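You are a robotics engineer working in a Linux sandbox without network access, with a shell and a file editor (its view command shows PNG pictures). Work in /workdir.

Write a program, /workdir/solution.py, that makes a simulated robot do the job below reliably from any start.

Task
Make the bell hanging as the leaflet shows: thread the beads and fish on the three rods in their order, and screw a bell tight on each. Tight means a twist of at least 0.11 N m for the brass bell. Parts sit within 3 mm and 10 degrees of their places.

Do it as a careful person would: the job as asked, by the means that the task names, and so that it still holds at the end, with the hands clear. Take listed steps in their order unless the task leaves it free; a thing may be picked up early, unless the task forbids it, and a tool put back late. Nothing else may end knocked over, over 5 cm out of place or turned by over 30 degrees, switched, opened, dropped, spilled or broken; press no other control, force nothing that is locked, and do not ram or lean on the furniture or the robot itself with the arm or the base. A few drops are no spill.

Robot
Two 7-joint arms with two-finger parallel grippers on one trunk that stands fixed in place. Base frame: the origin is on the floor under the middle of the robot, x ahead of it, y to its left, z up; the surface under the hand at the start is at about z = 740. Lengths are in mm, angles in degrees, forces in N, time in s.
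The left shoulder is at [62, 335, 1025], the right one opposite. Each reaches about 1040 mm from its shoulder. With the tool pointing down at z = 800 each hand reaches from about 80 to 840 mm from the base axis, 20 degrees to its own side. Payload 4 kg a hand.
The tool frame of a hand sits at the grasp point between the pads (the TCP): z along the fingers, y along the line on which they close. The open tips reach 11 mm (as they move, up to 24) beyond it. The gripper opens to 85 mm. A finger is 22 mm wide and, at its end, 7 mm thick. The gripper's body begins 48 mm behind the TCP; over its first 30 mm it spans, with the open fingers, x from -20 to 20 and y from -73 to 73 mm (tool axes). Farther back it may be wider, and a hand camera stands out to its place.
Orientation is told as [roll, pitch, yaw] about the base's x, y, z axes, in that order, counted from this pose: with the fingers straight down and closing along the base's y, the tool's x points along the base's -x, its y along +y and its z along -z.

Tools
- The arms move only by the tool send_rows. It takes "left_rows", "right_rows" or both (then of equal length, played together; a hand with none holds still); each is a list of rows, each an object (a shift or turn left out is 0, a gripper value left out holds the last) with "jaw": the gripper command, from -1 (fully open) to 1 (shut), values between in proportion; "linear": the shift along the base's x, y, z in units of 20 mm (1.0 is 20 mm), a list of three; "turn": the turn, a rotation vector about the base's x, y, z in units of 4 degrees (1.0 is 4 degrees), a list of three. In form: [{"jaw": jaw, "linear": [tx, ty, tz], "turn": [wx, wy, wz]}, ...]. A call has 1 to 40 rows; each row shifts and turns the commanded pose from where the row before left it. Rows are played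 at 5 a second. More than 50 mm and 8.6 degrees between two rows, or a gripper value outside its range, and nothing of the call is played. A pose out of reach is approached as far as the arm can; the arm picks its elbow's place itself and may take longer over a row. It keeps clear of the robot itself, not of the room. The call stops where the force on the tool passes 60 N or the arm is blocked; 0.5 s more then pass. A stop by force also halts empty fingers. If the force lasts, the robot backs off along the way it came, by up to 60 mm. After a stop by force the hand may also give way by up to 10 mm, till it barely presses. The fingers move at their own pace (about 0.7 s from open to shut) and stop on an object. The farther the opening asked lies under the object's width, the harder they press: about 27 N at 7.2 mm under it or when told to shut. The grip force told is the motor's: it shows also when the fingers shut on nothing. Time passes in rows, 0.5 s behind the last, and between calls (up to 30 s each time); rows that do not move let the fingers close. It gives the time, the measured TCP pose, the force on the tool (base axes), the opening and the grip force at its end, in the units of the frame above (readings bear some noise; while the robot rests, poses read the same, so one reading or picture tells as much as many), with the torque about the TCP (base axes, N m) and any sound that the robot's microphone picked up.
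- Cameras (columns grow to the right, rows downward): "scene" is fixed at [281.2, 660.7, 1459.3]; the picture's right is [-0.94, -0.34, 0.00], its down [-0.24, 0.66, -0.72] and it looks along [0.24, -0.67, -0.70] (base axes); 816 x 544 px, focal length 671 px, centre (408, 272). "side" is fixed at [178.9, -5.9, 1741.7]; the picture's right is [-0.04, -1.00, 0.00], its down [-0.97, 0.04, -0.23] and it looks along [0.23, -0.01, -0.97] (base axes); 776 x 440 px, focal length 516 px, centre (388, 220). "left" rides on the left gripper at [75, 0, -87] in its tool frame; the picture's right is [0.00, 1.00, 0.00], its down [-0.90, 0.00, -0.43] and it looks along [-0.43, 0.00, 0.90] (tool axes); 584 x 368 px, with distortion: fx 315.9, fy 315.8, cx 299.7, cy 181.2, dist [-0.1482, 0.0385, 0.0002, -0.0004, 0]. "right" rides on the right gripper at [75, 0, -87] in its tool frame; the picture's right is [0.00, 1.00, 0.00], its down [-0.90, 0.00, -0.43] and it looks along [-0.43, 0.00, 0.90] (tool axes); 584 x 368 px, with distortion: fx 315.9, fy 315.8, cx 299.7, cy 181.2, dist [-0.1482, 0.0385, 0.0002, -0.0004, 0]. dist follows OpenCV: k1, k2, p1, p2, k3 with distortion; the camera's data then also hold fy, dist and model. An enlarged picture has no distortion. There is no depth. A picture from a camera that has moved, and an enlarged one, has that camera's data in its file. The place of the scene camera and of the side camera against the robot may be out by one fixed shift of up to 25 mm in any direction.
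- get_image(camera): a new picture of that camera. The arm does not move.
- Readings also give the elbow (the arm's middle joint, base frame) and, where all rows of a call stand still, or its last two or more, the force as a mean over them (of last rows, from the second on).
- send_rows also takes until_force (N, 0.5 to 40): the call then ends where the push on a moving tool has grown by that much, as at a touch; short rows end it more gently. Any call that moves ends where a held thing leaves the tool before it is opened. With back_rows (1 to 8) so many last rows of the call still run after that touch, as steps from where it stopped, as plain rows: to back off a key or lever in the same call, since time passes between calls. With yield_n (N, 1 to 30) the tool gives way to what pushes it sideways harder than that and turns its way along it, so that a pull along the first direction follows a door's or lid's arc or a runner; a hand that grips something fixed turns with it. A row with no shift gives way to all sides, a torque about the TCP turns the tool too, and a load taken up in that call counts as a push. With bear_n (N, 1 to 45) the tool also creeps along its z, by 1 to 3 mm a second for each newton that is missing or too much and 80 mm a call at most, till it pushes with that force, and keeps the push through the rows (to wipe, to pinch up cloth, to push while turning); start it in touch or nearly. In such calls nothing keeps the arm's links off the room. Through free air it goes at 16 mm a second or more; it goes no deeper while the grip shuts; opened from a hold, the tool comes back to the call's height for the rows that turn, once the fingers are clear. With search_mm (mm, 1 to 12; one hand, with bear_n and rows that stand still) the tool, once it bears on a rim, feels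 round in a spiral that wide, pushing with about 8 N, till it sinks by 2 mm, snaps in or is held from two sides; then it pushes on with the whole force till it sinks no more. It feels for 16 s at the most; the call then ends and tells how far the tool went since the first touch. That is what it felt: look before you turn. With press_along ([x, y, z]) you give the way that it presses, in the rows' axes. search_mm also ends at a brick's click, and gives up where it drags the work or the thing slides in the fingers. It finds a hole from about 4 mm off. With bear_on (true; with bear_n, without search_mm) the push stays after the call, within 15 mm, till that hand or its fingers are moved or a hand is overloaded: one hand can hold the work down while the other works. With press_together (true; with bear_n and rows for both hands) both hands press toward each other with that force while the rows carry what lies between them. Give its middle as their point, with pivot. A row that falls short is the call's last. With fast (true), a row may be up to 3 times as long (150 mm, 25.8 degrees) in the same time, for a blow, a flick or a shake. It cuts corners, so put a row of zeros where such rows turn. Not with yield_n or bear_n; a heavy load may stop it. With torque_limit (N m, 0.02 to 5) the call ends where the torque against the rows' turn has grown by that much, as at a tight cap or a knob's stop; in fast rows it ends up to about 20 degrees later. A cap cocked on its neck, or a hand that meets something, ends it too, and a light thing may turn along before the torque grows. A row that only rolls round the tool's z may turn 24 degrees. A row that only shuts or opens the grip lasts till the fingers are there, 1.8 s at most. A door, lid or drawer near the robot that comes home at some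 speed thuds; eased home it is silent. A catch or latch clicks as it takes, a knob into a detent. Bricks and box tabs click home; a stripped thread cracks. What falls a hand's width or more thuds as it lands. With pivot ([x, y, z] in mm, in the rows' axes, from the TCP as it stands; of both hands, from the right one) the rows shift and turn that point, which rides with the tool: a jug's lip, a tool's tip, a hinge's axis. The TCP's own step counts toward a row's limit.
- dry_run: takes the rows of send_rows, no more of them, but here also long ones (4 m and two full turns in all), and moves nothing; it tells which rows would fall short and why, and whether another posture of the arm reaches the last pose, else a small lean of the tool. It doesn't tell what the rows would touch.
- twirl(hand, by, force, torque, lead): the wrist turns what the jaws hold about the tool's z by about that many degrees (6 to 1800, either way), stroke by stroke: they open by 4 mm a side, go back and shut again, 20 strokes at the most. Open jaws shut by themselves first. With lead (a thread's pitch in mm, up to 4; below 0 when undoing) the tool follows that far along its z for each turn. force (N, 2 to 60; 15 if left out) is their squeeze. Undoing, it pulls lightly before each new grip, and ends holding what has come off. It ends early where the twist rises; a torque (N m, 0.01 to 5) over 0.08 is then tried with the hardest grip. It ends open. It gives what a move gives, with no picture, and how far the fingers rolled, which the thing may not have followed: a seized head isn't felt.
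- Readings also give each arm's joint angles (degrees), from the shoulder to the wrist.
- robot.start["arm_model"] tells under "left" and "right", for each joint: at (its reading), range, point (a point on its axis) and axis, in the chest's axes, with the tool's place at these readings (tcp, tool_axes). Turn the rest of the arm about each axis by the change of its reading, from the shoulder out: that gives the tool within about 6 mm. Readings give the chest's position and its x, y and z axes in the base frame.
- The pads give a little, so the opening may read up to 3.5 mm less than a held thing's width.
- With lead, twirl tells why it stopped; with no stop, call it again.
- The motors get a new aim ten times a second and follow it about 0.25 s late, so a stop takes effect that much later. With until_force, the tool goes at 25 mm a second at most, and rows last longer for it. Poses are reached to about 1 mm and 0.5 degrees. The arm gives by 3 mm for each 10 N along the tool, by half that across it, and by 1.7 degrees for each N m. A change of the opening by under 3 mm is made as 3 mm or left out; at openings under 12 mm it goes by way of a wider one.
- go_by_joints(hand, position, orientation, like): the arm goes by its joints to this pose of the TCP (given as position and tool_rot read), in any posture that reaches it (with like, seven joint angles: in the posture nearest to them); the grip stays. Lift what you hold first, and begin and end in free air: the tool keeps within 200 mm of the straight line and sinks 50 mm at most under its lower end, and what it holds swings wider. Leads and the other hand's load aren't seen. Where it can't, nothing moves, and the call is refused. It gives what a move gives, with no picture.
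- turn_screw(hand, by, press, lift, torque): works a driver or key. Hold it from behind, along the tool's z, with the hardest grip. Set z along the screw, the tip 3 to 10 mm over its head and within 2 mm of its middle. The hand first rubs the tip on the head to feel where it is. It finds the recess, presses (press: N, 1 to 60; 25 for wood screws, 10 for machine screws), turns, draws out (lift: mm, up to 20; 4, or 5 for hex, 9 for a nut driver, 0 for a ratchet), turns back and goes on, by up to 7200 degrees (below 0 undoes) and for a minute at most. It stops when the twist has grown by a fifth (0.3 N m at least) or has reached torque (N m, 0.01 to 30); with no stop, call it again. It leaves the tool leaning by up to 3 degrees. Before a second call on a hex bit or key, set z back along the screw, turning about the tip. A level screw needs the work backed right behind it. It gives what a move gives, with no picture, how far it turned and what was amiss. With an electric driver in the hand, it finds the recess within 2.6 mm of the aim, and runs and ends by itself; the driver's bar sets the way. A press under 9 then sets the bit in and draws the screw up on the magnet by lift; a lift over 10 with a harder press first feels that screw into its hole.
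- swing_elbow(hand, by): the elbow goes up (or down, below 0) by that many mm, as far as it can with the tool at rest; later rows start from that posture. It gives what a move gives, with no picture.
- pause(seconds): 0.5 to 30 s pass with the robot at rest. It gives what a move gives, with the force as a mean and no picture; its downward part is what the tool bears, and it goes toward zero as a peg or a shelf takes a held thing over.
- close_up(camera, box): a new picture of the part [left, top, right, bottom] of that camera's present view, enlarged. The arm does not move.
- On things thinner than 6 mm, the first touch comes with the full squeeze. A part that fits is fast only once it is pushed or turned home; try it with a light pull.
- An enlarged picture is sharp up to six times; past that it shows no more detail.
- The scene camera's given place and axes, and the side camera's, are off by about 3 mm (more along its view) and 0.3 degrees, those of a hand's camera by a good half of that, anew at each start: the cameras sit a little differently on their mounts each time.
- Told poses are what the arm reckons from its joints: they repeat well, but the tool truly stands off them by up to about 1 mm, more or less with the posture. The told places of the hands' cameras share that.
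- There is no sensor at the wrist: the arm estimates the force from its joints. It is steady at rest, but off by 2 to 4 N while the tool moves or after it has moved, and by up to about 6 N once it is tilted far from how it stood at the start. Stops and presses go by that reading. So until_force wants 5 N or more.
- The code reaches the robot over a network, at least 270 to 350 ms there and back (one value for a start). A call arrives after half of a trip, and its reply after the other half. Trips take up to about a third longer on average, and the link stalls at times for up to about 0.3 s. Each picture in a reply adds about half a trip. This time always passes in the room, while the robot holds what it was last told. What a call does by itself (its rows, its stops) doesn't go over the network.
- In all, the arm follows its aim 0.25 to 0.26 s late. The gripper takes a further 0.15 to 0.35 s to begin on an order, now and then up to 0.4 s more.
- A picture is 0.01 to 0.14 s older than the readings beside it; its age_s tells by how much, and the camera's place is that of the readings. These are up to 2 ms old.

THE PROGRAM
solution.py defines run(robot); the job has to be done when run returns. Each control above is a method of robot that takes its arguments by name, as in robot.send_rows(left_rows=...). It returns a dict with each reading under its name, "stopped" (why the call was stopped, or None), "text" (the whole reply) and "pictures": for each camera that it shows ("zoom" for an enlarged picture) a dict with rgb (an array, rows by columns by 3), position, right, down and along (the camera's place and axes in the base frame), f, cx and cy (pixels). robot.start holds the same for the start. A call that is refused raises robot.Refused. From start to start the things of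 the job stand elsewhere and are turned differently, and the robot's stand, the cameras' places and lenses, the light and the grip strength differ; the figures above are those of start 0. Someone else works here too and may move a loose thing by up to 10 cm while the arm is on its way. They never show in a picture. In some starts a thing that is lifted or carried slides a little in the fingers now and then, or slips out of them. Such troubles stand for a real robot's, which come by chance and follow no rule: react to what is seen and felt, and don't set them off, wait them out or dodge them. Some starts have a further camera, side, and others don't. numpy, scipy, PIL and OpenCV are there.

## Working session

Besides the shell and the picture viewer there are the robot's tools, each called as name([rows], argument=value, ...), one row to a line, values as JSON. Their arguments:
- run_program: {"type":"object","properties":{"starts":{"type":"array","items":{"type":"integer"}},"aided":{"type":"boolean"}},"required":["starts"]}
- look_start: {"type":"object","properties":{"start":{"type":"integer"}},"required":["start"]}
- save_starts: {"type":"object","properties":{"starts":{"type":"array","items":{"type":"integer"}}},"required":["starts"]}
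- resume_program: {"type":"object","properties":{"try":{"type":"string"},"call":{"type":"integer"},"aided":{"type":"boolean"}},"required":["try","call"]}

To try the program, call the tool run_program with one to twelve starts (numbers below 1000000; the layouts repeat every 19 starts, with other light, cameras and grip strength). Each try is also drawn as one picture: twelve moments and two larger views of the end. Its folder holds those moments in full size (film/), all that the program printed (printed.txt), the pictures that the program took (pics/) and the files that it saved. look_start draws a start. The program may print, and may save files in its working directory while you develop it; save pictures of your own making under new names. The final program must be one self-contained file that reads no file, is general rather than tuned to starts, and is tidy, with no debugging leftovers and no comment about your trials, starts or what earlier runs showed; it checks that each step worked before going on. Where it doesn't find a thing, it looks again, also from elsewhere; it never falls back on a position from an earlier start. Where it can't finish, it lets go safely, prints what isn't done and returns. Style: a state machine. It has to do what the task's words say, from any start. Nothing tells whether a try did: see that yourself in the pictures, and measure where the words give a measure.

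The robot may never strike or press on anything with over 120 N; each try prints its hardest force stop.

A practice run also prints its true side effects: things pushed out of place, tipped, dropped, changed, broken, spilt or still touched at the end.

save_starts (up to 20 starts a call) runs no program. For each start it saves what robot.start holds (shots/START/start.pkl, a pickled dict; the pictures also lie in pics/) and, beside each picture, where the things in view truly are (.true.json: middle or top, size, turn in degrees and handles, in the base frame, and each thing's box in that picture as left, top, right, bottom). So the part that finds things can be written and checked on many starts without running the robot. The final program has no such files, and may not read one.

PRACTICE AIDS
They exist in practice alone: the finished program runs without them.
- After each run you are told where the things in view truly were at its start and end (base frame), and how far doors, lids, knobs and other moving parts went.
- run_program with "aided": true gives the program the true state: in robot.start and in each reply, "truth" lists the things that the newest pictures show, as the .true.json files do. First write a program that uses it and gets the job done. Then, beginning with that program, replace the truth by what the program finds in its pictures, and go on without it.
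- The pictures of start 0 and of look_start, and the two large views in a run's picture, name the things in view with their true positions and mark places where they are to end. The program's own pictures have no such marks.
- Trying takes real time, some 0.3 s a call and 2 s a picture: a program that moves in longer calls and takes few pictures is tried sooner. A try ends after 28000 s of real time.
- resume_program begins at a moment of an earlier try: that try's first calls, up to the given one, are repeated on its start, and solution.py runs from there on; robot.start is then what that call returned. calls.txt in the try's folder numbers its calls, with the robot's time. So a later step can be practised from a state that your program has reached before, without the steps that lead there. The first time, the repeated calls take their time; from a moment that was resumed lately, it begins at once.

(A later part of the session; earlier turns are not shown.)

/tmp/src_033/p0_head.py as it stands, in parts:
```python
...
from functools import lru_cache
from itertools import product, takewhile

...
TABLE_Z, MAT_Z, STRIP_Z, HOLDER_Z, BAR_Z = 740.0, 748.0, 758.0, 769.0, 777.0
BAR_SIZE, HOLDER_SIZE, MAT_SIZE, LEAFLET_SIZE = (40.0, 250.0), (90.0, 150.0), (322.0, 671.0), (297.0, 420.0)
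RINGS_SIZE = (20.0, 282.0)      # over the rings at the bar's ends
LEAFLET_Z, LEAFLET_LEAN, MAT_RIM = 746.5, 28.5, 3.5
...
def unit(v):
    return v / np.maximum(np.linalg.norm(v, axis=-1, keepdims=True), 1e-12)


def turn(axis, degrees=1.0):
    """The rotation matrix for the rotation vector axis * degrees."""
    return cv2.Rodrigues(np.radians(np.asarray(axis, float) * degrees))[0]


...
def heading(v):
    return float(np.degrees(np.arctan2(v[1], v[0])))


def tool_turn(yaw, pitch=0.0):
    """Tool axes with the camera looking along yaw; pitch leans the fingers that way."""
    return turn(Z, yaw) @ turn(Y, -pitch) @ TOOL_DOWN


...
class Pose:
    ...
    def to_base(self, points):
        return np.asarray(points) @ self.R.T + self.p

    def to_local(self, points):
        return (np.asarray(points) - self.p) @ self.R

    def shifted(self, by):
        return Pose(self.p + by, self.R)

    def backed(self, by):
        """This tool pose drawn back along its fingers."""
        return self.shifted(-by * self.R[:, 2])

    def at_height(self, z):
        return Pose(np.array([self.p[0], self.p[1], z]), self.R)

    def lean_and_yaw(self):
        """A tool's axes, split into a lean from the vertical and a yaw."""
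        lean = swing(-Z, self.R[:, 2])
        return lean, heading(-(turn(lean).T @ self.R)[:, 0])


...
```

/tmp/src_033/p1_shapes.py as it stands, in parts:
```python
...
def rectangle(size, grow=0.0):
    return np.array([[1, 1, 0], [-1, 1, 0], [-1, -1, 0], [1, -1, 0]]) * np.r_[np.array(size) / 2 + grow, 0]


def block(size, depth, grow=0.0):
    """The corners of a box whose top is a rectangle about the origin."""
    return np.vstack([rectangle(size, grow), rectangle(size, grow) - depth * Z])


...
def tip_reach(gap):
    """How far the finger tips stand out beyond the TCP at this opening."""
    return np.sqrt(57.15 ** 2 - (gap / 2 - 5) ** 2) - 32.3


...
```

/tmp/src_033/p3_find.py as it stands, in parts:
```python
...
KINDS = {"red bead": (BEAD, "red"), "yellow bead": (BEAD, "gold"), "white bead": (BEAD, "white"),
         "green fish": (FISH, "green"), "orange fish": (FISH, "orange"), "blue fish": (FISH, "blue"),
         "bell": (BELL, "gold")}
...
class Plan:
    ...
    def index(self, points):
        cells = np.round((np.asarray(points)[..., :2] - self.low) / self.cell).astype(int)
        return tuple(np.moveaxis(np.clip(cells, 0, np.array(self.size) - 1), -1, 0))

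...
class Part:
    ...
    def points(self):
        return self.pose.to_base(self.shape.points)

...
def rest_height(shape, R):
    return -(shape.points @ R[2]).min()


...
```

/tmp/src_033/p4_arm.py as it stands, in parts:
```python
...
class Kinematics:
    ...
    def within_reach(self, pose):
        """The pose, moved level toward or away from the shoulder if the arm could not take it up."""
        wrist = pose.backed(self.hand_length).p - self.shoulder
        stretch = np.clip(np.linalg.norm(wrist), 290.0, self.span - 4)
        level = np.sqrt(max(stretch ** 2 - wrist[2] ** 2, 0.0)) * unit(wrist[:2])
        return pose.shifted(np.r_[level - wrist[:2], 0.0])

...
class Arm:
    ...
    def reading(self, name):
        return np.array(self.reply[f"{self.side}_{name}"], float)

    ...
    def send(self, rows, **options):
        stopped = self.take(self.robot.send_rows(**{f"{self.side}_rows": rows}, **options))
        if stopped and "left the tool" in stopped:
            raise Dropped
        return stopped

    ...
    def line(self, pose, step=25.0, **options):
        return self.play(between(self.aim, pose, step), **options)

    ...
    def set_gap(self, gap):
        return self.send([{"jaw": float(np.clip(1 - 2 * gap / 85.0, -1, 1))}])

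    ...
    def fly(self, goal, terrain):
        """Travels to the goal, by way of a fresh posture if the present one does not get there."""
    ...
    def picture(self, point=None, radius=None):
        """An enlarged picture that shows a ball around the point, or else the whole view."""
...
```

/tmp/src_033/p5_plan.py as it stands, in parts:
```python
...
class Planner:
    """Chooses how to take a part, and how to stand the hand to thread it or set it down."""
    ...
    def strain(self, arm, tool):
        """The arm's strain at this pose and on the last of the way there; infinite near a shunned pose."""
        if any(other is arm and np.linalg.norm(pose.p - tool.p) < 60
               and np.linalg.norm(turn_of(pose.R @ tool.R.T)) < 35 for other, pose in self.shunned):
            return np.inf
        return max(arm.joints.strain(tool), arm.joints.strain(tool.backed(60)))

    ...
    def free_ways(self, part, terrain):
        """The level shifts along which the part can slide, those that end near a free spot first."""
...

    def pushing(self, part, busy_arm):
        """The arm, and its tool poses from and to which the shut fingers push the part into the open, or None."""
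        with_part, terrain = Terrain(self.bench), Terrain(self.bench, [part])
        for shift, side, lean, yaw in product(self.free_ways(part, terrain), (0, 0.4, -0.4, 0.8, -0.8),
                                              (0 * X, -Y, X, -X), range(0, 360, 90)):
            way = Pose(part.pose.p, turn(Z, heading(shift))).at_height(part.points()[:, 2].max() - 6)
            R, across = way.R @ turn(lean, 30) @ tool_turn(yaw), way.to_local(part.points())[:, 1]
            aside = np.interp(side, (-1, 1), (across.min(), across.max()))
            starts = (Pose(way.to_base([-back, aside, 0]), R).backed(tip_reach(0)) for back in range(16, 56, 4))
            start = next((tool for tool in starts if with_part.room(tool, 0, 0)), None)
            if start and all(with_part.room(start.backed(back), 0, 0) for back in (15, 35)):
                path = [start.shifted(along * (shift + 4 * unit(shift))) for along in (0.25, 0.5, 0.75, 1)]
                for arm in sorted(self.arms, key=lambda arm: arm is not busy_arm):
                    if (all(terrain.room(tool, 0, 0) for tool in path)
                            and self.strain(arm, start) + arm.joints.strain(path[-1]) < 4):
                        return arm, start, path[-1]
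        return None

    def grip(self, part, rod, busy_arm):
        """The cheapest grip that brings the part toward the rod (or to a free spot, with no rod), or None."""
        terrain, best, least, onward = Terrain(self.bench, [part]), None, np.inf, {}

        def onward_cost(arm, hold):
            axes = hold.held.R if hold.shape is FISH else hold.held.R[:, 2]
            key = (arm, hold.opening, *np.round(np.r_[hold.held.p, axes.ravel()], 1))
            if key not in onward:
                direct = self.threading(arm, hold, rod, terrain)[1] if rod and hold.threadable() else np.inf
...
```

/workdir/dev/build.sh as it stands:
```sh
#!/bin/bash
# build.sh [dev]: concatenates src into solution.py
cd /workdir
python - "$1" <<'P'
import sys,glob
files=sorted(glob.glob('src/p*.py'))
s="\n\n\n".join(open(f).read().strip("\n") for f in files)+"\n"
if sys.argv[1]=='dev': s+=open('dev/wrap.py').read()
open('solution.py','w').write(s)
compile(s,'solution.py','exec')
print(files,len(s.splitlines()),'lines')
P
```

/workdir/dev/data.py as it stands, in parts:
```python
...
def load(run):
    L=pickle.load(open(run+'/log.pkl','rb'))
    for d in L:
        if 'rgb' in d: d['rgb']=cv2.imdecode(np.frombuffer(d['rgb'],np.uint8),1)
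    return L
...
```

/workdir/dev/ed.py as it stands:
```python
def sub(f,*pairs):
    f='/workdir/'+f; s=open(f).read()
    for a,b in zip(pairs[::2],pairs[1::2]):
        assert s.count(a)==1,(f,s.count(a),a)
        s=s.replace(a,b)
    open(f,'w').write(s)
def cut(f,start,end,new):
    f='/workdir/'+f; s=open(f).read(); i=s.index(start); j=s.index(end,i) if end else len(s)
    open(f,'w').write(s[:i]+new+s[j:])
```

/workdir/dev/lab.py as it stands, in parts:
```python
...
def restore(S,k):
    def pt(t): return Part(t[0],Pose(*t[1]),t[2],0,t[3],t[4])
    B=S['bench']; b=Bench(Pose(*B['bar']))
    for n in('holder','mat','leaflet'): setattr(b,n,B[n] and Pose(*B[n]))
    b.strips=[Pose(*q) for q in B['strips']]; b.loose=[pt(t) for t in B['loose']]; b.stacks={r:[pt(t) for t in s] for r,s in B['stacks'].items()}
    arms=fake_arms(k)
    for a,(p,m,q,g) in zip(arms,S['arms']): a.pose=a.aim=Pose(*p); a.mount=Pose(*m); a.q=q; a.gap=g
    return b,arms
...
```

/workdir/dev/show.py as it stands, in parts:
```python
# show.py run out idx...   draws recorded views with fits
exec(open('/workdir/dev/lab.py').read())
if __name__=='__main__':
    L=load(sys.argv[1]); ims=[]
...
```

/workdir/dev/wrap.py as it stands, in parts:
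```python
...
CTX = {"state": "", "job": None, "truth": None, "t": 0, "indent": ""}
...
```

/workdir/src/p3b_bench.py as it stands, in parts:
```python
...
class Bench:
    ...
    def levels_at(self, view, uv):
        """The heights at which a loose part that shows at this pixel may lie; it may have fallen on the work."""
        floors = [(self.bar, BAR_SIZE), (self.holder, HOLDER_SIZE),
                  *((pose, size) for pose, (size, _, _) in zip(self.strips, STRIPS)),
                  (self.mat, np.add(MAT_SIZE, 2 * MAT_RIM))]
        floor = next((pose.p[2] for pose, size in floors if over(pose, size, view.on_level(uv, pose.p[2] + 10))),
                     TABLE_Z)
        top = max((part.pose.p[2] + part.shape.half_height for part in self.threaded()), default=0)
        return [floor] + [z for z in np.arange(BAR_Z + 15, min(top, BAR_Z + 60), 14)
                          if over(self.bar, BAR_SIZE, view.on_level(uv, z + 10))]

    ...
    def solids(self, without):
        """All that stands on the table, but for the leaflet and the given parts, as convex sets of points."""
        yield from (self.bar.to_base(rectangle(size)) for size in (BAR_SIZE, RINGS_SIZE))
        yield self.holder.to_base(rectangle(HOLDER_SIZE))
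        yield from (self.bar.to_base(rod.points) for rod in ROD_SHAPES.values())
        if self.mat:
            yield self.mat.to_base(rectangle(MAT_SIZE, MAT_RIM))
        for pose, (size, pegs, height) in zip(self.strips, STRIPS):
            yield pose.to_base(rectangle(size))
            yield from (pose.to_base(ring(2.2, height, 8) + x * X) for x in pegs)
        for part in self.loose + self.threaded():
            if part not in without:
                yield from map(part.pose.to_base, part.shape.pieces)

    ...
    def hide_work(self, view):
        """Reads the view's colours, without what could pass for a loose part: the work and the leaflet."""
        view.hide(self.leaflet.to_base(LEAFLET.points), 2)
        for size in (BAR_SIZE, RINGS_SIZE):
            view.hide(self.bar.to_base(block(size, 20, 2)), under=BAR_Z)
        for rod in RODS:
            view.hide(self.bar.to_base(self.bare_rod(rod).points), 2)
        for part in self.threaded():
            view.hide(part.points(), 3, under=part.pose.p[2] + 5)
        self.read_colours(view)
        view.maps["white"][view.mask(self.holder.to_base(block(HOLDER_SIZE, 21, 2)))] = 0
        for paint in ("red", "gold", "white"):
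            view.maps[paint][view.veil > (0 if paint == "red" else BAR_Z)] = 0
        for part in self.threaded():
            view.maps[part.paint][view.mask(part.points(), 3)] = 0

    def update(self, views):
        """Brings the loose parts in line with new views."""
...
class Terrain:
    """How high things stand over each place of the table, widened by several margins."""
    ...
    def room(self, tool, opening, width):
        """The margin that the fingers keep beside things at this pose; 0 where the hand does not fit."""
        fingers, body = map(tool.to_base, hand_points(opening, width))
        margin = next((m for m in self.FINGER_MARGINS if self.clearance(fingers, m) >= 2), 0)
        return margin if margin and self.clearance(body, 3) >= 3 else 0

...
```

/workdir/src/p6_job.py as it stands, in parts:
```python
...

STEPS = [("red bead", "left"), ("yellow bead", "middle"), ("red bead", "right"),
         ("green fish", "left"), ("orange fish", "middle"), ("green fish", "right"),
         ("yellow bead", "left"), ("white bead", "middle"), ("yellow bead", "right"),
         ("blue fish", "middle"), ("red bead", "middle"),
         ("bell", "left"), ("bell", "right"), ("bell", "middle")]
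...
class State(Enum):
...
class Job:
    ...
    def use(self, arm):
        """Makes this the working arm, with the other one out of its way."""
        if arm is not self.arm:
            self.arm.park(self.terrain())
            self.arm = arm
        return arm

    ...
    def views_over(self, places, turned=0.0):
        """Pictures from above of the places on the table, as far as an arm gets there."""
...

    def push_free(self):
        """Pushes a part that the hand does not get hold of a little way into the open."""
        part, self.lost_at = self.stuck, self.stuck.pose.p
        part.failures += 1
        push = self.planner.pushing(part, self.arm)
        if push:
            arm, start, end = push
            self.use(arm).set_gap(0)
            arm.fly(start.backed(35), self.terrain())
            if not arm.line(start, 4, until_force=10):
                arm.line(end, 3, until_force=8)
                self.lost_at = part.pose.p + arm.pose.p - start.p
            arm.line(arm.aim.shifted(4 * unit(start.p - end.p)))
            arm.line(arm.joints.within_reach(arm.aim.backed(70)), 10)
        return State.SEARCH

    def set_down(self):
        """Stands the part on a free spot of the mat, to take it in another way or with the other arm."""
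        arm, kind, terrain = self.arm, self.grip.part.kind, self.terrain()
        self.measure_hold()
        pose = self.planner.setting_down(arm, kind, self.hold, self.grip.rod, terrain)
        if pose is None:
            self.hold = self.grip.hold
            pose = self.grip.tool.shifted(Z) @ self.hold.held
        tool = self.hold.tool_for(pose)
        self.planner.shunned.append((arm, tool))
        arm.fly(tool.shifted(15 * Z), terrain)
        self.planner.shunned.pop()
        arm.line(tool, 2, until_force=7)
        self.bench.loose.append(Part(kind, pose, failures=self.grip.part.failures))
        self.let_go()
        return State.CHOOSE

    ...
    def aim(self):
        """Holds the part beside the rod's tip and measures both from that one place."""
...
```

View /workdir/view/a.png

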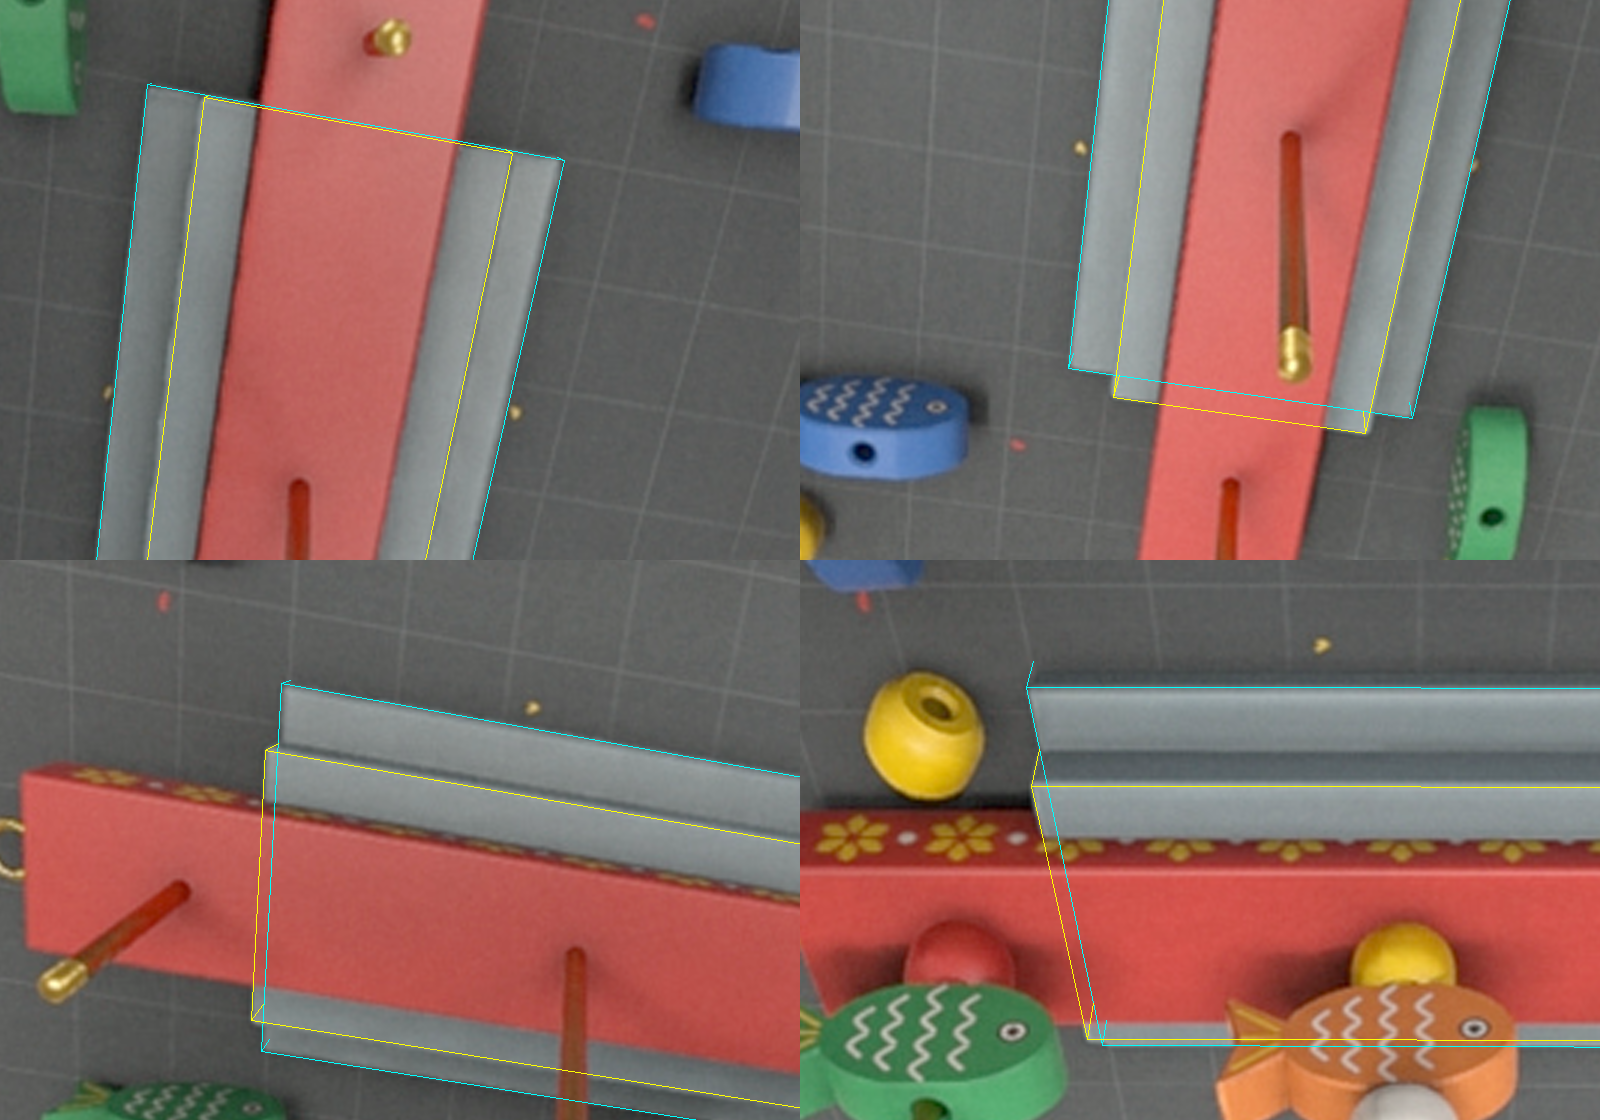

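```bash
cd /workdir; grep -n "HOLDER" src/*.py; python - <<'P'
import sys; sys.path.insert(0,'dev')
from ed import *
sub('src/p0_head.py',
'BAR_SIZE, HOLDER_SIZE, MAT_SIZE, LEAFLET_SIZE = (40.0, 250.0), (90.0, 150.0), (322.0, 671.0), (297.0, 420.0)\n',
'BAR_SIZE, HOLDER_SIZE, MAT_SIZE, LEAFLET_SIZE = (40.0, 250.0), (65.0, 150.0), (322.0, 671.0), (297.0, 420.0)\nFOOT_SIZE, FOOT_Z = (90.0, 150.0), 757.0        # the plate on which the holder stands\n')
sub('src/p3b_bench.py',
'(self.holder, HOLDER_SIZE),\n','(self.holder, HOLDER_SIZE), (self.holder.at_height(FOOT_Z), FOOT_SIZE),\n',
'        yield self.holder.to_base(rectangle(HOLDER_SIZE))\n','        yield self.holder.to_base(rectangle(HOLDER_SIZE))\n        yield self.holder.at_height(FOOT_Z).to_base(rectangle(FOOT_SIZE))\n',
'block(HOLDER_SIZE, 21, 2)','block(FOOT_SIZE, HOLDER_Z - MAT_Z, 2)')
P
cat > /tmp/t64.py <<'P'
exec(open('/workdir/dev/lab.py').read())
S=[s for s in pickle.load(open('/workdir/runs/034_start316/snaps.pkl','rb')) if s['n']==524][-1]
b,arms=restore(S,316); P=Planner(b,arms)
real=[p for p in b.loose if p.kind=='yellow bead'][0]
def settle(kind,R,dy,gap,side):
    """slides the part toward the bar till it is gap mm from a solid"""
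    sh=KINDS[kind][0]; b.loose=[]; T=Terrain(b)
    for dx in np.arange(110,0,-1.):
        pose=Pose(b.holder.p+[side*dx,dy,0],R).at_height(MAT_Z+rest_height(sh,R)); pts=pose.to_base(sh.points)
        if (T.bare[T.plan.index(pts)]>MAT_Z+1).any(): return Part(kind,pose.shifted([side*(1+gap),0,0]))
CASES=[]
for kind,name,R0,yaws in (('red bead','stand',np.eye(3),(0,)),('red bead','lie',turn(X,90),(0,45,90,135)),('blue fish','stand',np.eye(3),(0,45,90,180)),('blue fish','lie',turn(X,90),(0,45,90,180)),
                     ('bell','up',np.eye(3),(0,)),('bell','down',turn(X,180),(0,)),('bell','lie',turn(X,88),(0,90,180,270))):
    for yaw in yaws:
        for side in (-1,1):
            R=turn(Z,yaw)@R0; ext=(KINDS[kind][0].points@R[1]).max()
            for dy in (0,-75-ext-2,-75-ext-10,-120):
                for gap in (0,6): CASES.append((kind,name,yaw,side,round(dy),gap,R))
def one(c):
    kind,name,yaw,side,dy,gap,R=c
    part=settle(kind,R,dy,gap,side)
    if part is None: return None
    b.loose=[part]; return part
if __name__=='__main__':
    k=int(sys.argv[1]); out=[]
    if k==0: print('real',P.grip(real,'right',arms[0]),P.pushing(real,arms[0]),flush=True)
    for c in CASES[k::2]:
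        part=one(c)
        if part is None: continue
        t=time.time(); r='grip' if P.grip(part,'right',arms[0]) else 'push' if P.pushing(part,arms[0]) else 'NONE'
        out.append((c[:6],r,time.time()-t)); pickle.dump(out,open(f'/tmp/stuck{k}.pkl','wb'))
P
export OMP_NUM_THREADS=1; (timeout 550 python /tmp/t64.py 0 & timeout 550 python /tmp/t64.py 1; wait) | cut -c1-300; python - <<'P'
import pickle,collections
D=pickle.load(open('/tmp/stuck0.pkl','rb'))+pickle.load(open('/tmp/stuck1.pkl','rb'))
print(len(D),collections.Counter((c[:2],r) for c,r,t in D), max(t for *_,t in D))
print(sorted(c for c,r,t in D if r=='NONE'))
P
```

```text
src/p0_head.py:20:TABLE_Z, MAT_Z, STRIP_Z, HOLDER_Z, BAR_Z = 740.0, 748.0, 758.0, 769.0, 777.0
src/p0_head.py:21:BAR_SIZE, HOLDER_SIZE, MAT_SIZE, LEAFLET_SIZE = (40.0, 250.0), (90.0, 150.0), (322.0, 671.0), (297.0, 420.0)
src/p3b_bench.py:25:        self.bar, self.holder = bar, bar.at_height(HOLDER_Z)
src/p3b_bench.py:32:        self.holder = self.bar.at_height(HOLDER_Z)
src/p3b_bench.py:67:        floors = [(self.bar, BAR_SIZE), (self.holder, HOLDER_SIZE),
src/p3b_bench.py:151:        yield self.holder.to_base(rectangle(HOLDER_SIZE))
src/p3b_bench.py:180:        view.maps["white"][view.mask(self.holder.to_base(block(HOLDER_SIZE, 21, 2)))] = 0
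real None (<__main__.Arm object at 0x7f90e924c6e0>, Pose(p=array([395.04, -61.56, 784.31]), R=array([[-0.26,  0.84,  0.48],
       [ 0.97,  0.22,  0.13],
       [ 0.  ,  0.5 , -0.87]])), Pose(p=array([399.95, -79.91, 784.31]), R=array([[-0.26,  0.84,  0.48],
       [ 0.97,  0.22,  0.13],
       [ 0.  ,  0.5 , -0.87]])))
287 Counter({(('blue fish', 'stand'), 'grip'): 50, (('blue fish', 'lie'), 'grip'): 49, (('bell', 'lie'), 'grip'): 42, (('red bead', 'lie'), 'push'): 30, (('red bead', 'lie'), 'grip'): 28, (('bell', 'up'), 'grip'): 16, (('blue fish', 'lie'), 'push'): 15, (('blue fish', 'stand'), 'push'): 14, (('bell', 'down'), 'grip'): 10, (('red bead', 'stand'), 'grip'): 8, (('red bead', 'lie'), 'NONE'): 6, (('bell', 'down'), 'push'): 6, (('bell', 'lie'), 'push'): 5, (('red bead', 'stand'), 'NONE'): 4, (('red bead', 'stand'), 'push'): 4}) 13.374163389205933
[('red bead', 'lie', 0, -1, -94, 0), ('red bead', 'lie', 0, -1, -86, 0), ('red bead', 'lie', 90, -1, -95, 0), ('red bead', 'lie', 90, -1, -87, 0), ('red bead', 'lie', 90, 1, -95, 0), ('red bead', 'lie', 90, 1, -87, 0), ('red bead', 'stand', 0, -1, -95, 0), ('red bead', 'stand', 0, -1, -87, 0), ('red bead', 'stand', 0, 1, -95, 0), ('red bead', 'stand', 0, 1, -87, 0)]
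```

```bash
cd /workdir; python - <<'P'
import sys; sys.path.insert(0,'dev')
from ed import *
cut('src/p5_plan.py','    def pushing(self','    def grip(self','''    def behind(self, part, shift, with_part):
        """Tool poses with the shut fingers behind the part, to push it along the shift."""
        way = Pose(part.pose.p, turn(Z, heading(shift))).at_height(part.points()[:, 2].max() - 6)
        across = way.to_local(part.points())[:, 1]
        for side, lean, yaw in product((0, 0.4, -0.4, 0.8, -0.8), (0 * X, -Y, X, -X), range(0, 360, 90)):
            R, aside = way.R @ turn(lean, 30) @ tool_turn(yaw), np.interp(side, (-1, 1), (across.min(), across.max()))
            starts = (Pose(way.to_base([-back, aside, 0]), R).backed(tip_reach(0)) for back in range(16, 56, 4))
            yield from islice((tool for tool in starts if with_part.room(tool, 0, 0)), 1)

    def on_top(self, part, shift, _):
        """Tool poses with the shut fingers pressed on top of the part, to draw it along the shift."""
        top = np.r_[part.pose.p[:2], part.points()[:, 2].max() - 3]
        for yaw in heading(self.bench.bar.R[:, 0]) + np.arange(0, 360, 90):
            R = tool_turn(yaw)
            offsets = (R @ [x, y, 0] for x, y in product((0, 2, -2, 4, -4), (0, 2, -2)))
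            for offset in sorted(offsets, key=lambda offset: offset @ shift):
                yield Pose(top + offset, R).backed(tip_reach(0))

    def freeing(self, part, busy_arm):
        """The arm, and its tool poses from and to which the shut fingers slide the part into the open, or None."""
        with_part, terrain = Terrain(self.bench), Terrain(self.bench, [part])
        means = (self.behind, self.on_top)[::1 if part.failures % 2 else -1]
        for starts, shift in product(means, self.free_ways(part, terrain)):
            for start in starts(part, shift, with_part):
                path = [start.shifted(along * (shift + 4 * unit(shift))) for along in (0, 0.25, 0.5, 0.75, 1)]
                if (all(with_part.room(start.backed(back), 0, 0) for back in (15, 35))
                        and all(terrain.room(tool, 0, 0) for tool in path)):
                    for arm in sorted(self.arms, key=lambda arm: arm is not busy_arm):
                        if self.strain(arm, start) + arm.joints.strain(path[-1]) < 4:
                            return arm, start, path[-1]
        return None

''')
sub('src/p0_head.py','from itertools import product, takewhile','from itertools import islice, product, takewhile')
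cut('src/p6_job.py','    def push_free(self','    def set_down(self','''    def push_free(self):
        """Slides a part that the hand does not get hold of a little way into the open."""
        part, self.lost_at = self.stuck, self.stuck.pose.p
        part.failures += 1
        push = self.planner.freeing(part, self.arm)
        if push:
            arm, start, end = push
            self.use(arm).set_gap(0)
            arm.fly(start.backed(35), self.terrain())
            arm.settle(start.backed(20))
            arm.line(start, 2, until_force=10)
            if np.linalg.norm(arm.pose.p - start.p) < 4.5:
                arm.line(start)
                arm.line(end, 2, until_force=12)
                self.lost_at = part.pose.p + arm.pose.p - start.p
            arm.line(arm.aim.shifted(4 * unit(start.p - end.p) + 4 * Z))
            arm.line(arm.joints.within_reach(arm.aim.backed(70)), 10)
        return State.SEARCH

''')
P
awk 'length>120{print FILENAME": "FNR}' src/*.py
cat > /tmp/t65.py <<'P'
exec(open('/tmp/t64.py').read().split("if __name__")[0])
N=[('red bead', 'lie', 0, -1, -94, 0), ('red bead', 'lie', 0, -1, -86, 0), ('red bead', 'lie', 90, -1, -95, 0), ('red bead', 'lie', 90, -1, -87, 0), ('red bead', 'lie', 90, 1, -95, 0), ('red bead', 'lie', 90, 1, -87, 0), ('red bead', 'stand', 0, -1, -95, 0), ('red bead', 'stand', 0, -1, -87, 0), ('red bead', 'stand', 0, 1, -95, 0), ('red bead', 'stand', 0, 1, -87, 0)]
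def show(part):
    for f in (1,2):
        part.failures=f; t=time.time(); r=P.freeing(part,arms[0])
        print('   ',f,r and (r[0].side,r[1].backed(-tip_reach(0)).p-part.pose.p,r[2].p-r[1].p,r[1].lean_and_yaw()),f'{time.time()-t:.1f}')
show(real)
for c in CASES:
    if c[:6] in N: part=one(c); print(c[:6],part.pose.p-b.holder.p); show(part)
P
python /tmp/t65.py 2>&1 | sed 's/array//g' | cut -c1-200
```

```text
    1 ('left', ([-7.25, 27.05,  4.66]), ([  4.92, -18.35,   0.  ]), (([  7.76, -28.98,   0.  ]), -75.00000000000003)) 2.3
    2 ('left', ([ 2.  , -2.  ,  7.66]), ([-42.44,  24.5 ,   0.  ]), (([ 0., -0.,  0.]), 0.12349901611987316)) 0.4
('red bead', 'stand', 0, -1, -87, 0) [-31.  -87.  -12.5]
    1 None 1.8
    2 None 1.8
('red bead', 'stand', 0, -1, -95, 0) [-31.  -95.  -12.5]
    1 ('left', ([-2. ,  2. ,  5.5]), ([-42.44, -24.5 ,   0.  ]), (([ 0., -0.,  0.]), 0.12349901611987316)) 2.1
    2 ('left', ([-2. ,  2. ,  5.5]), ([-42.44, -24.5 ,   0.  ]), (([ 0., -0.,  0.]), 0.12349901611987316)) 0.3
('red bead', 'stand', 0, 1, -87, 0) [ 32.  -87.  -12.5]
    1 None 2.0
    2 None 2.1
('red bead', 'stand', 0, 1, -95, 0) [ 32.  -95.  -12.5]
    1 ('left', ([2. , 2. , 5.5]), ([ 12.68, -47.33,   0.  ]), (([ 0., -0.,  0.]), 0.12349901611987316)) 2.2
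    2 ('left', ([2. , 2. , 5.5]), ([ 12.68, -47.33,   0.  ]), (([ 0., -0.,  0.]), 0.12349901611987316)) 0.3
('red bead', 'lie', 0, -1, -86, 0) [-31.   -86.   -10.53]
    1 ('left', ([-2.  , -0.  ,  7.47]), ([-42.44, -24.5 ,   0.  ]), (([ 0., -0.,  0.]), 0.12349901611987316)) 1.8
    2 ('left', ([-2.  , -0.  ,  7.47]), ([-42.44, -24.5 ,   0.  ]), (([ 0., -0.,  0.]), 0.12349901611987316)) 0.3
('red bead', 'lie', 0, -1, -94, 0) [-31.   -94.   -10.53]
    1 ('left', ([-2.  ,  2.  ,  7.47]), ([-42.44, -24.5 ,   0.  ]), (([ 0., -0.,  0.]), 0.12349901611987316)) 2.1
    2 ('left', ([-2.  ,  2.  ,  7.47]), ([-42.44, -24.5 ,   0.  ]), (([ 0., -0.,  0.]), 0.12349901611987316)) 0.3
('red bead', 'lie', 90, -1, -87, 0) [-29.   -87.   -10.53]
    1 ('left', ([-4.  ,  1.99,  7.47]), ([-42.44, -24.5 ,   0.  ]), (([ 0., -0.,  0.]), 0.12349901611987316)) 1.7
    2 ('left', ([-4.  ,  1.99,  7.47]), ([-42.44, -24.5 ,   0.  ]), (([ 0., -0.,  0.]), 0.12349901611987316)) 0.3
('red bead', 'lie', 90, -1, -95, 0) [-29.   -95.   -10.53]
    1 ('left', ([-4.  ,  1.99,  7.47]), ([-42.44, -24.5 ,   0.  ]), (([ 0., -0.,  0.]), 0.12349901611987316)) 2.1
    2 ('left', ([-4.  ,  1.99,  7.47]), ([-42.44, -24.5 ,   0.  ]), (([ 0., -0.,  0.]), 0.12349901611987316)) 0.3
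('red bead', 'lie', 90, 1, -87, 0) [ 30.   -87.   -10.53]
    1 ('left', ([4.  , 2.01, 7.47]), ([ 12.68, -47.33,   0.  ]), (([ 0., -0.,  0.]), 0.12349901611987316)) 1.7
    2 ('left', ([4.  , 2.01, 7.47]), ([ 12.68, -47.33,   0.  ]), (([ 0., -0.,  0.]), 0.12349901611987316)) 0.3
('red bead', 'lie', 90, 1, -95, 0) [ 30.   -95.   -10.53]
    1 ('left', ([4.  , 2.01, 7.47]), ([ 12.68, -47.33,   0.  ]), (([ 0., -0.,  0.]), 0.12349901611987316)) 2.5
    2 ('left', ([4.  , 2.01, 7.47]), ([ 12.68, -47.33,   0.  ]), (([ 0., -0.,  0.]), 0.12349901611987316)) 0.3
```

```bash
cd /workdir; python - <<'P'
import sys; sys.path.insert(0,'dev')
from ed import *
sub('src/p5_plan.py','product((0, 2, -2, 4, -4), (0, 2, -2))','product((0, 2, -2, 4, -4), repeat=2)')
P
python /tmp/t65.py 2>&1 | sed 's/array//g' | cut -c1-100 | head -12
cat > /tmp/hook1.py <<'P'

def where(job, tag):
    job.lost_at = np.array([410., -95, 758]); b = job.bench
    job.arm.set_gap(85); b.update(job.views_over([job.lost_at - 55 * Y, job.lost_at + 55 * Y]))
    T = [(t["centre"], t["yaw"], t["tilt"]) for t in CTX["truth"] if t["name"].startswith("yellow") and t["centre"][2] < 775 or t["name"] == "hanging bar"]
    P = [p for p in b.loose if p.kind == "yellow bead"]
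    print(tag, T, [(p.pose.p, p.pose.R[:, 2]) for p in P]); return P[0]
def body(job, robot):
    part = [p for p in job.bench.loose if p.kind == "yellow bead"][0]
    part.failures = 1; job.stuck = part
    job.push_free(); part = where(job, "drag")
    print("grip", bool(job.planner.grip(part, "right", job.arm)))
P
python dev/resume.py 034_start316 524 /tmp/hook1.py
```

```text
    1 ('left', ([-7.25, 27.05,  4.66]), ([  4.92, -18.35,   0.  ]), (([  7.76, -28.98,   0.  ]), -75
    2 ('left', ([ 2.01, -4.  ,  7.66]), ([-42.44,  24.5 ,   0.  ]), (([ 0., -0.,  0.]), 0.1234990161
('red bead', 'stand', 0, -1, -87, 0) [-31.  -87.  -12.5]
    1 None 3.0
    2 None 2.4
('red bead', 'stand', 0, -1, -95, 0) [-31.  -95.  -12.5]
    1 ('left', ([-2. ,  2. ,  5.5]), ([-42.44, -24.5 ,   0.  ]), (([ 0., -0.,  0.]), 0.1234990161198
    2 ('left', ([-2. ,  2. ,  5.5]), ([-42.44, -24.5 ,   0.  ]), (([ 0., -0.,  0.]), 0.1234990161198
('red bead', 'stand', 0, 1, -87, 0) [ 32.  -87.  -12.5]
    1 ('left', ([ 2.01, -4.  ,  5.5 ]), ([ 12.68, -47.33,   0.  ]), (([ 0., -0.,  0.]), 0.1234990161
    2 ('left', ([ 2.01, -4.  ,  5.5 ]), ([ 12.68, -47.33,   0.  ]), (([ 0., -0.,  0.]), 0.1234990161
('red bead', 'stand', 0, 1, -95, 0) [ 32.  -95.  -12.5]
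['src/p0_head.py', 'src/p1_shapes.py', 'src/p2_vision.py', 'src/p3_find.py', 'src/p3b_bench.py', 'src/p4_arm.py', 'src/p5_plan.py', 'src/p6_job.py'] 2333 lines
```

resume_program(try="034_start316", call=524, aided=true)

```text
start 316: the program ran to its end; ended at 965 s after 19 calls; force stops 0; side effects: none; picture: runs/035_start316/film.png
truly, at the start (base frame, mm): red barrel bead middle [320.0, -195.0, 756.0], turned -90.0 degrees; green fish middle [229.0, -87.0, 751.0], turned -27.0 degrees; yellow barrel bead middle [575.0, 242.0, 756.0], turned 92.0 degrees; yellow barrel bead middle [333.0, -127.0, 756.0], turned -7.0 degrees; orange fish middle [345.0, 330.0, 762.0], turned 2.0 degrees; white barrel bead middle [423.0, -159.0, 756.0], turned -147.0 degrees; blue fish middle [353.0, -86.0, 762.0], turned -176.0 degrees; red barrel bead middle [253.0, 28.0, 756.0], turned -75.0 degrees; red barrel bead middle [311.0, -29.0, 756.0], turned -21.0 degrees; green fish middle [518.0, -84.0, 762.0], turned -84.0 degrees; yellow barrel bead middle [564.0, -17.0, 756.0], turned 30.0 degrees; brass bell middle [307.0, -298.0, 768.0], turned 41.0 degrees; brass bell middle [369.0, -178.0, 768.0], turned 75.0 degrees; brass bell middle [549.0, -282.0, 768.0], turned -19.0 degrees; hanging bar middle [450.0, 10.0, 825.0], turned -90.0 degrees; bell hanging leaflet middle [744.0, 71.0, 873.0], turned -80.0 degrees
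truly, at the end (base frame, mm): red barrel bead middle [450.0, -83.0, 785.0], turned -80.0 degrees; green fish middle [451.0, -88.0, 808.0], turned -89.0 degrees; yellow barrel bead middle [450.0, 97.0, 831.0], turned 108.0 degrees; yellow barrel bead middle [414.0, -86.0, 758.0], turned -121.0 degrees; orange fish middle [451.0, 1.0, 808.0], turned -86.0 degrees; white barrel bead middle [451.0, 7.0, 831.0], turned -166.0 degrees; blue fish middle [325.0, 0.0, 762.0], turned 180.0 degrees; red barrel bead middle [253.0, 28.0, 756.0], turned -75.0 degrees; red barrel bead middle [450.0, 97.0, 785.0], turned -14.0 degrees; green fish middle [451.0, 91.0, 808.0], turned -87.0 degrees; yellow barrel bead middle [450.0, 7.0, 785.0], turned 37.0 degrees; brass bell middle [307.0, -298.0, 768.0], turned 41.0 degrees; brass bell middle [369.0, -178.0, 768.0], turned 75.0 degrees; brass bell middle [549.0, -282.0, 768.0], turned -19.0 degrees; hanging bar middle [450.0, 7.0, 825.0], turned -90.0 degrees; bar holder middle [450.0, 10.0, 758.0], turned -90.0 degrees
drag [([414.0, -86.0, 758.0], -121.0, 84), ([450.0, 7.0, 825.0], -90.0, 0)] [(array([414.7, -85.6, 757.5]), array([ 0.8, -0.5, -0.1]))]
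grip False
```

```bash
cd /workdir; cat runs/035_start316/log.txt | cut -c1-250; tail -22 runs/035_start316/calls.txt
```

```text
PUSH_FREE #524 t=0 
    settle calls 1 err(tool) [-0.1  0.1  0.4] aim [0. 0. 0.] turn [-0.1 -0.1  0. ]
    !! push_free -> SEARCH
522 931.1 s send_rows
523 932.5 s send_rows
524 933.7 s send_rows
525 935.0 s pause
526 935.3 s get_image
527 935.8 s get_image
528 937.9 s send_rows
529 938.3 s dry_run
530 941.1 s send_rows
531 942.1 s send_rows
532 945.0 s send_rows
533 946.0 s send_rows
534 951.8 s send_rows
535 952.8 s send_rows
536 955.0 s send_rows
537 957.2 s send_rows
538 957.7 s dry_run
539 961.0 s send_rows
540 961.2 s close_up
541 961.9 s dry_run
542 964.5 s send_rows
543 964.8 s close_up
```

```bash
cd /workdir; cat > /tmp/hook2.py <<'P'

def body(job, robot):
    part = [p for p in job.bench.loose if p.kind == "yellow bead"][0]
    part.failures = 2
    arm, start, end = job.planner.freeing(part, job.arm)
    job.use(arm).set_gap(0); print("gap", arm.gap, start.p)
    for name, s0, zs in (("mat", Pose(np.array([350., -90, 748 + tip_reach(0)]), start.R), (2, 0, -1, -2, -3, -4)), ("bead", start, (5, 3, 2, 1, 0, -1, -2))):
        arm.fly(s0.backed(35), job.terrain()); arm.settle(s0.backed(15)); out = []
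        for z in zs:
            arm.line(s0.shifted(z * Z), 2); arm.send([{}] * 3)
            out.append((z, round(float(arm.pose.p[2] - s0.p[2]), 1), float(arm.reading("ft_force")[2])))
            if out[-1][2] > 10: break
        print(name, out, arm.pose.p)
        if name == "bead": arm.picture(part.pose.p, 35)
        arm.line(s0.backed(35), 8)
    arm.picture(part.pose.p, 35)
P
python dev/resume.py 034_start316 524 /tmp/hook2.py
```

```text
['src/p0_head.py', 'src/p1_shapes.py', 'src/p2_vision.py', 'src/p3_find.py', 'src/p3b_bench.py', 'src/p4_arm.py', 'src/p5_plan.py', 'src/p6_job.py'] 2333 lines
```

resume_program(try="034_start316", call=524, aided=true)

```text
start 316: the program ran to its end; ended at 988 s after 43 calls; force stops 0; side effects: none; picture: runs/036_start316/film.png
truly, at the start (base frame, mm): red barrel bead middle [320.0, -195.0, 756.0], turned -90.0 degrees; green fish middle [229.0, -87.0, 751.0], turned -27.0 degrees; yellow barrel bead middle [575.0, 242.0, 756.0], turned 92.0 degrees; yellow barrel bead middle [333.0, -127.0, 756.0], turned -7.0 degrees; orange fish middle [345.0, 330.0, 762.0], turned 2.0 degrees; white barrel bead middle [423.0, -159.0, 756.0], turned -147.0 degrees; blue fish middle [353.0, -86.0, 762.0], turned -176.0 degrees; red barrel bead middle [253.0, 28.0, 756.0], turned -75.0 degrees; red barrel bead middle [311.0, -29.0, 756.0], turned -21.0 degrees; green fish middle [518.0, -84.0, 762.0], turned -84.0 degrees; yellow barrel bead middle [564.0, -17.0, 756.0], turned 30.0 degrees; brass bell middle [307.0, -298.0, 768.0], turned 41.0 degrees; brass bell middle [369.0, -178.0, 768.0], turned 75.0 degrees; brass bell middle [549.0, -282.0, 768.0], turned -19.0 degrees; hanging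 bar middle [450.0, 10.0, 825.0], turned -90.0 degrees; bell hanging leaflet middle [744.0, 71.0, 873.0], turned -80.0 degrees
truly, at the end (base frame, mm): red barrel bead middle [450.0, -83.0, 785.0], turned -80.0 degrees; green fish middle [451.0, -88.0, 808.0], turned -89.0 degrees; yellow barrel bead middle [450.0, 97.0, 831.0], turned 108.0 degrees; yellow barrel bead middle [414.0, -86.0, 758.0], turned -121.0 degrees; orange fish middle [451.0, 1.0, 808.0], turned -86.0 degrees; white barrel bead middle [451.0, 7.0, 831.0], turned -166.0 degrees; blue fish middle [325.0, 0.0, 762.0], turned 180.0 degrees; red barrel bead middle [253.0, 28.0, 756.0], turned -75.0 degrees; red barrel bead middle [450.0, 97.0, 785.0], turned -14.0 degrees; green fish middle [451.0, 91.0, 808.0], turned -87.0 degrees; yellow barrel bead middle [450.0, 7.0, 785.0], turned 37.0 degrees; brass bell middle [307.0, -298.0, 768.0], turned 41.0 degrees; brass bell middle [369.0, -178.0, 768.0], turned 75.0 degrees; brass bell middle [549.0, -282.0, 768.0], turned -19.0 degrees; hanging bar middle [450.0, 7.0, 825.0], turned -90.0 degrees; bar holder middle [450.0, 10.0, 758.0], turned -90.0 degrees
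gap 0.0 [416.2 -89.4 790.6]
mat [(2, 1.8, 0.2), (0, -0.6, 0.4), (-1, -0.9, 1.1), (-2, -1.0, 6.8), (-3, -1.1, 9.6), (-4, -1.1, 9.7)] [349.8 -90.  771.5]
bead [(5, 4.8, 0.5), (3, 2.5, 0.5), (2, 1.6, 0.9), (1, 1.0, 3.3), (0, 1.0, 5.9), (-1, 1.0, 5.9), (-2, 0.8, 8.0)] [416.  -89.6 791.4]
```

```bash
cd /workdir; cat > /tmp/hook2.py <<'P'

def body(job, robot):
    bead = [p for p in job.bench.loose if p.kind == "yellow bead"][0]
    red = [p for p in job.bench.loose if p.kind == "red bead"][0]
    arm = job.use(job.arms[0]); arm.set_gap(0)
    def truth(part):
        arm.picture(part.pose.p, 60)
        t = min((t for t in CTX["truth"] if t["name"].split()[0] == part.kind.split()[0]), key=lambda t: np.linalg.norm(t["centre"] - part.pose.p))
        return t["centre"], t["yaw"], t["tilt"]
    for part, way, n in ((red, X, 6), (bead, unit(np.array([-.85, .5, 0])), 4), (bead, unit(np.array([-.5, -.85, 0])), 6)):
        s0 = Pose(np.r_[part.pose.p[:2], MAT_Z + (17 if part is red else 21) + 23.6], tool_turn(0))
        if part is bead: s0 = s0.shifted(np.array([0, -2., 0]))
        arm.fly(s0.backed(35), job.terrain()); arm.settle(s0.backed(15)); out = []
        for k in range(n):
            arm.line(s0.shifted(-3 * Z + 4 * k * way), 2); arm.send([{}] * 3)
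            out.append(f"{(arm.pose.p - s0.p) @ way:.1f} {arm.pose.p[2] - s0.p[2]:.1f} {arm.reading('ft_force')}")
        arm.line(arm.aim.backed(55), 5)
        print(part.kind, way, out, truth(part))
        part.pose = Pose(np.array(truth(part)[0]), part.pose.R)
P
python dev/resume.py 034_start316 524 /tmp/hook2.py
```

```text
['src/p0_head.py', 'src/p1_shapes.py', 'src/p2_vision.py', 'src/p3_find.py', 'src/p3b_bench.py', 'src/p4_arm.py', 'src/p5_plan.py', 'src/p6_job.py'] 2333 lines
```

resume_program(try="034_start316", call=524, aided=true)

```text
start 316: the program ran to its end; ended at 1028 s after 63 calls; force stops 0; side effects: bh bead on the floor; picture: runs/037_start316/film.png
truly, at the start (base frame, mm): red barrel bead middle [320.0, -195.0, 756.0], turned -90.0 degrees; green fish middle [229.0, -87.0, 751.0], turned -27.0 degrees; yellow barrel bead middle [575.0, 242.0, 756.0], turned 92.0 degrees; yellow barrel bead middle [333.0, -127.0, 756.0], turned -7.0 degrees; orange fish middle [345.0, 330.0, 762.0], turned 2.0 degrees; white barrel bead middle [423.0, -159.0, 756.0], turned -147.0 degrees; blue fish middle [353.0, -86.0, 762.0], turned -176.0 degrees; red barrel bead middle [253.0, 28.0, 756.0], turned -75.0 degrees; red barrel bead middle [311.0, -29.0, 756.0], turned -21.0 degrees; green fish middle [518.0, -84.0, 762.0], turned -84.0 degrees; yellow barrel bead middle [564.0, -17.0, 756.0], turned 30.0 degrees; brass bell middle [307.0, -298.0, 768.0], turned 41.0 degrees; brass bell middle [369.0, -178.0, 768.0], turned 75.0 degrees; brass bell middle [549.0, -282.0, 768.0], turned -19.0 degrees; hanging bar middle [450.0, 10.0, 825.0], turned -90.0 degrees; bell hanging leaflet middle [744.0, 71.0, 873.0],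 turned -80.0 degrees
truly, at the end (base frame, mm): red barrel bead middle [450.0, -83.0, 785.0], turned -80.0 degrees; green fish middle [451.0, -88.0, 808.0], turned -89.0 degrees; yellow barrel bead middle [450.0, 97.0, 831.0], turned 108.0 degrees; yellow barrel bead middle [410.0, -93.0, 758.0], turned -120.0 degrees; orange fish middle [451.0, 1.0, 808.0], turned -86.0 degrees; blue fish middle [325.0, 0.0, 762.0], turned 180.0 degrees; red barrel bead middle [422.0, 234.0, 10.0], turned 96.0 degrees; red barrel bead middle [450.0, 97.0, 785.0], turned -14.0 degrees; green fish middle [451.0, 91.0, 808.0], turned -87.0 degrees; yellow barrel bead middle [450.0, 7.0, 785.0], turned 37.0 degrees; brass bell middle [307.0, -298.0, 768.0], turned 41.0 degrees; brass bell middle [369.0, -178.0, 768.0], turned 75.0 degrees; brass bell middle [549.0, -282.0, 768.0], turned -19.0 degrees; hanging bar middle [450.0, 7.0, 825.0], turned -90.0 degrees; bar holder middle [450.0, 10.0, 758.0], turned -90.0 degrees; black project board middle [415.0, 10.0, 744.0], turned -90.0 degrees
red bead [1. 0. 0.] ['-0.6 0.0 [-0.7  0.2  7.7]', '0.6 0.0 [-4.3  0.   8.4]', '4.7 0.0 [-4.  -2.2  8.4]', '10.2 -0.1 [-3.8 -0.4  7.4]', '14.4 0.5 [-2.8  0.4  9.6]', '19.3 0.5 [-1.3 -0.2  9.6]'] ([450.0, 97.0, 785.0], -14.0, 0)
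yellow bead [-0.9  0.5  0. ] ['1.9 -1.0 [-0.3 -0.3  3.9]', '4.7 -1.0 [ 0.  -0.9  3.5]', '8.5 -1.0 [ 1.4 -2.   2.5]', '12.6 -1.1 [ 2.  -0.7  2.9]'] ([414.0, -86.0, 758.0], -121.0, 84)
yellow bead [-0.5 -0.9  0. ] ['-0.8 -0.9 [ 0.6 -0.6  3.5]', '2.0 -0.1 [0.9 0.7 5.3]', '6.8 0.2 [ 0.5 -0.3  7.2]', '12.3 -0.2 [-0.2 -0.7  5.6]', '15.6 -1.0 [-0.3  0.1  3. ]', '19.8 -1.5 [0.9 0.8 0.9]'] ([410.0, -93.0, 758.0], -120.0, 84)
```

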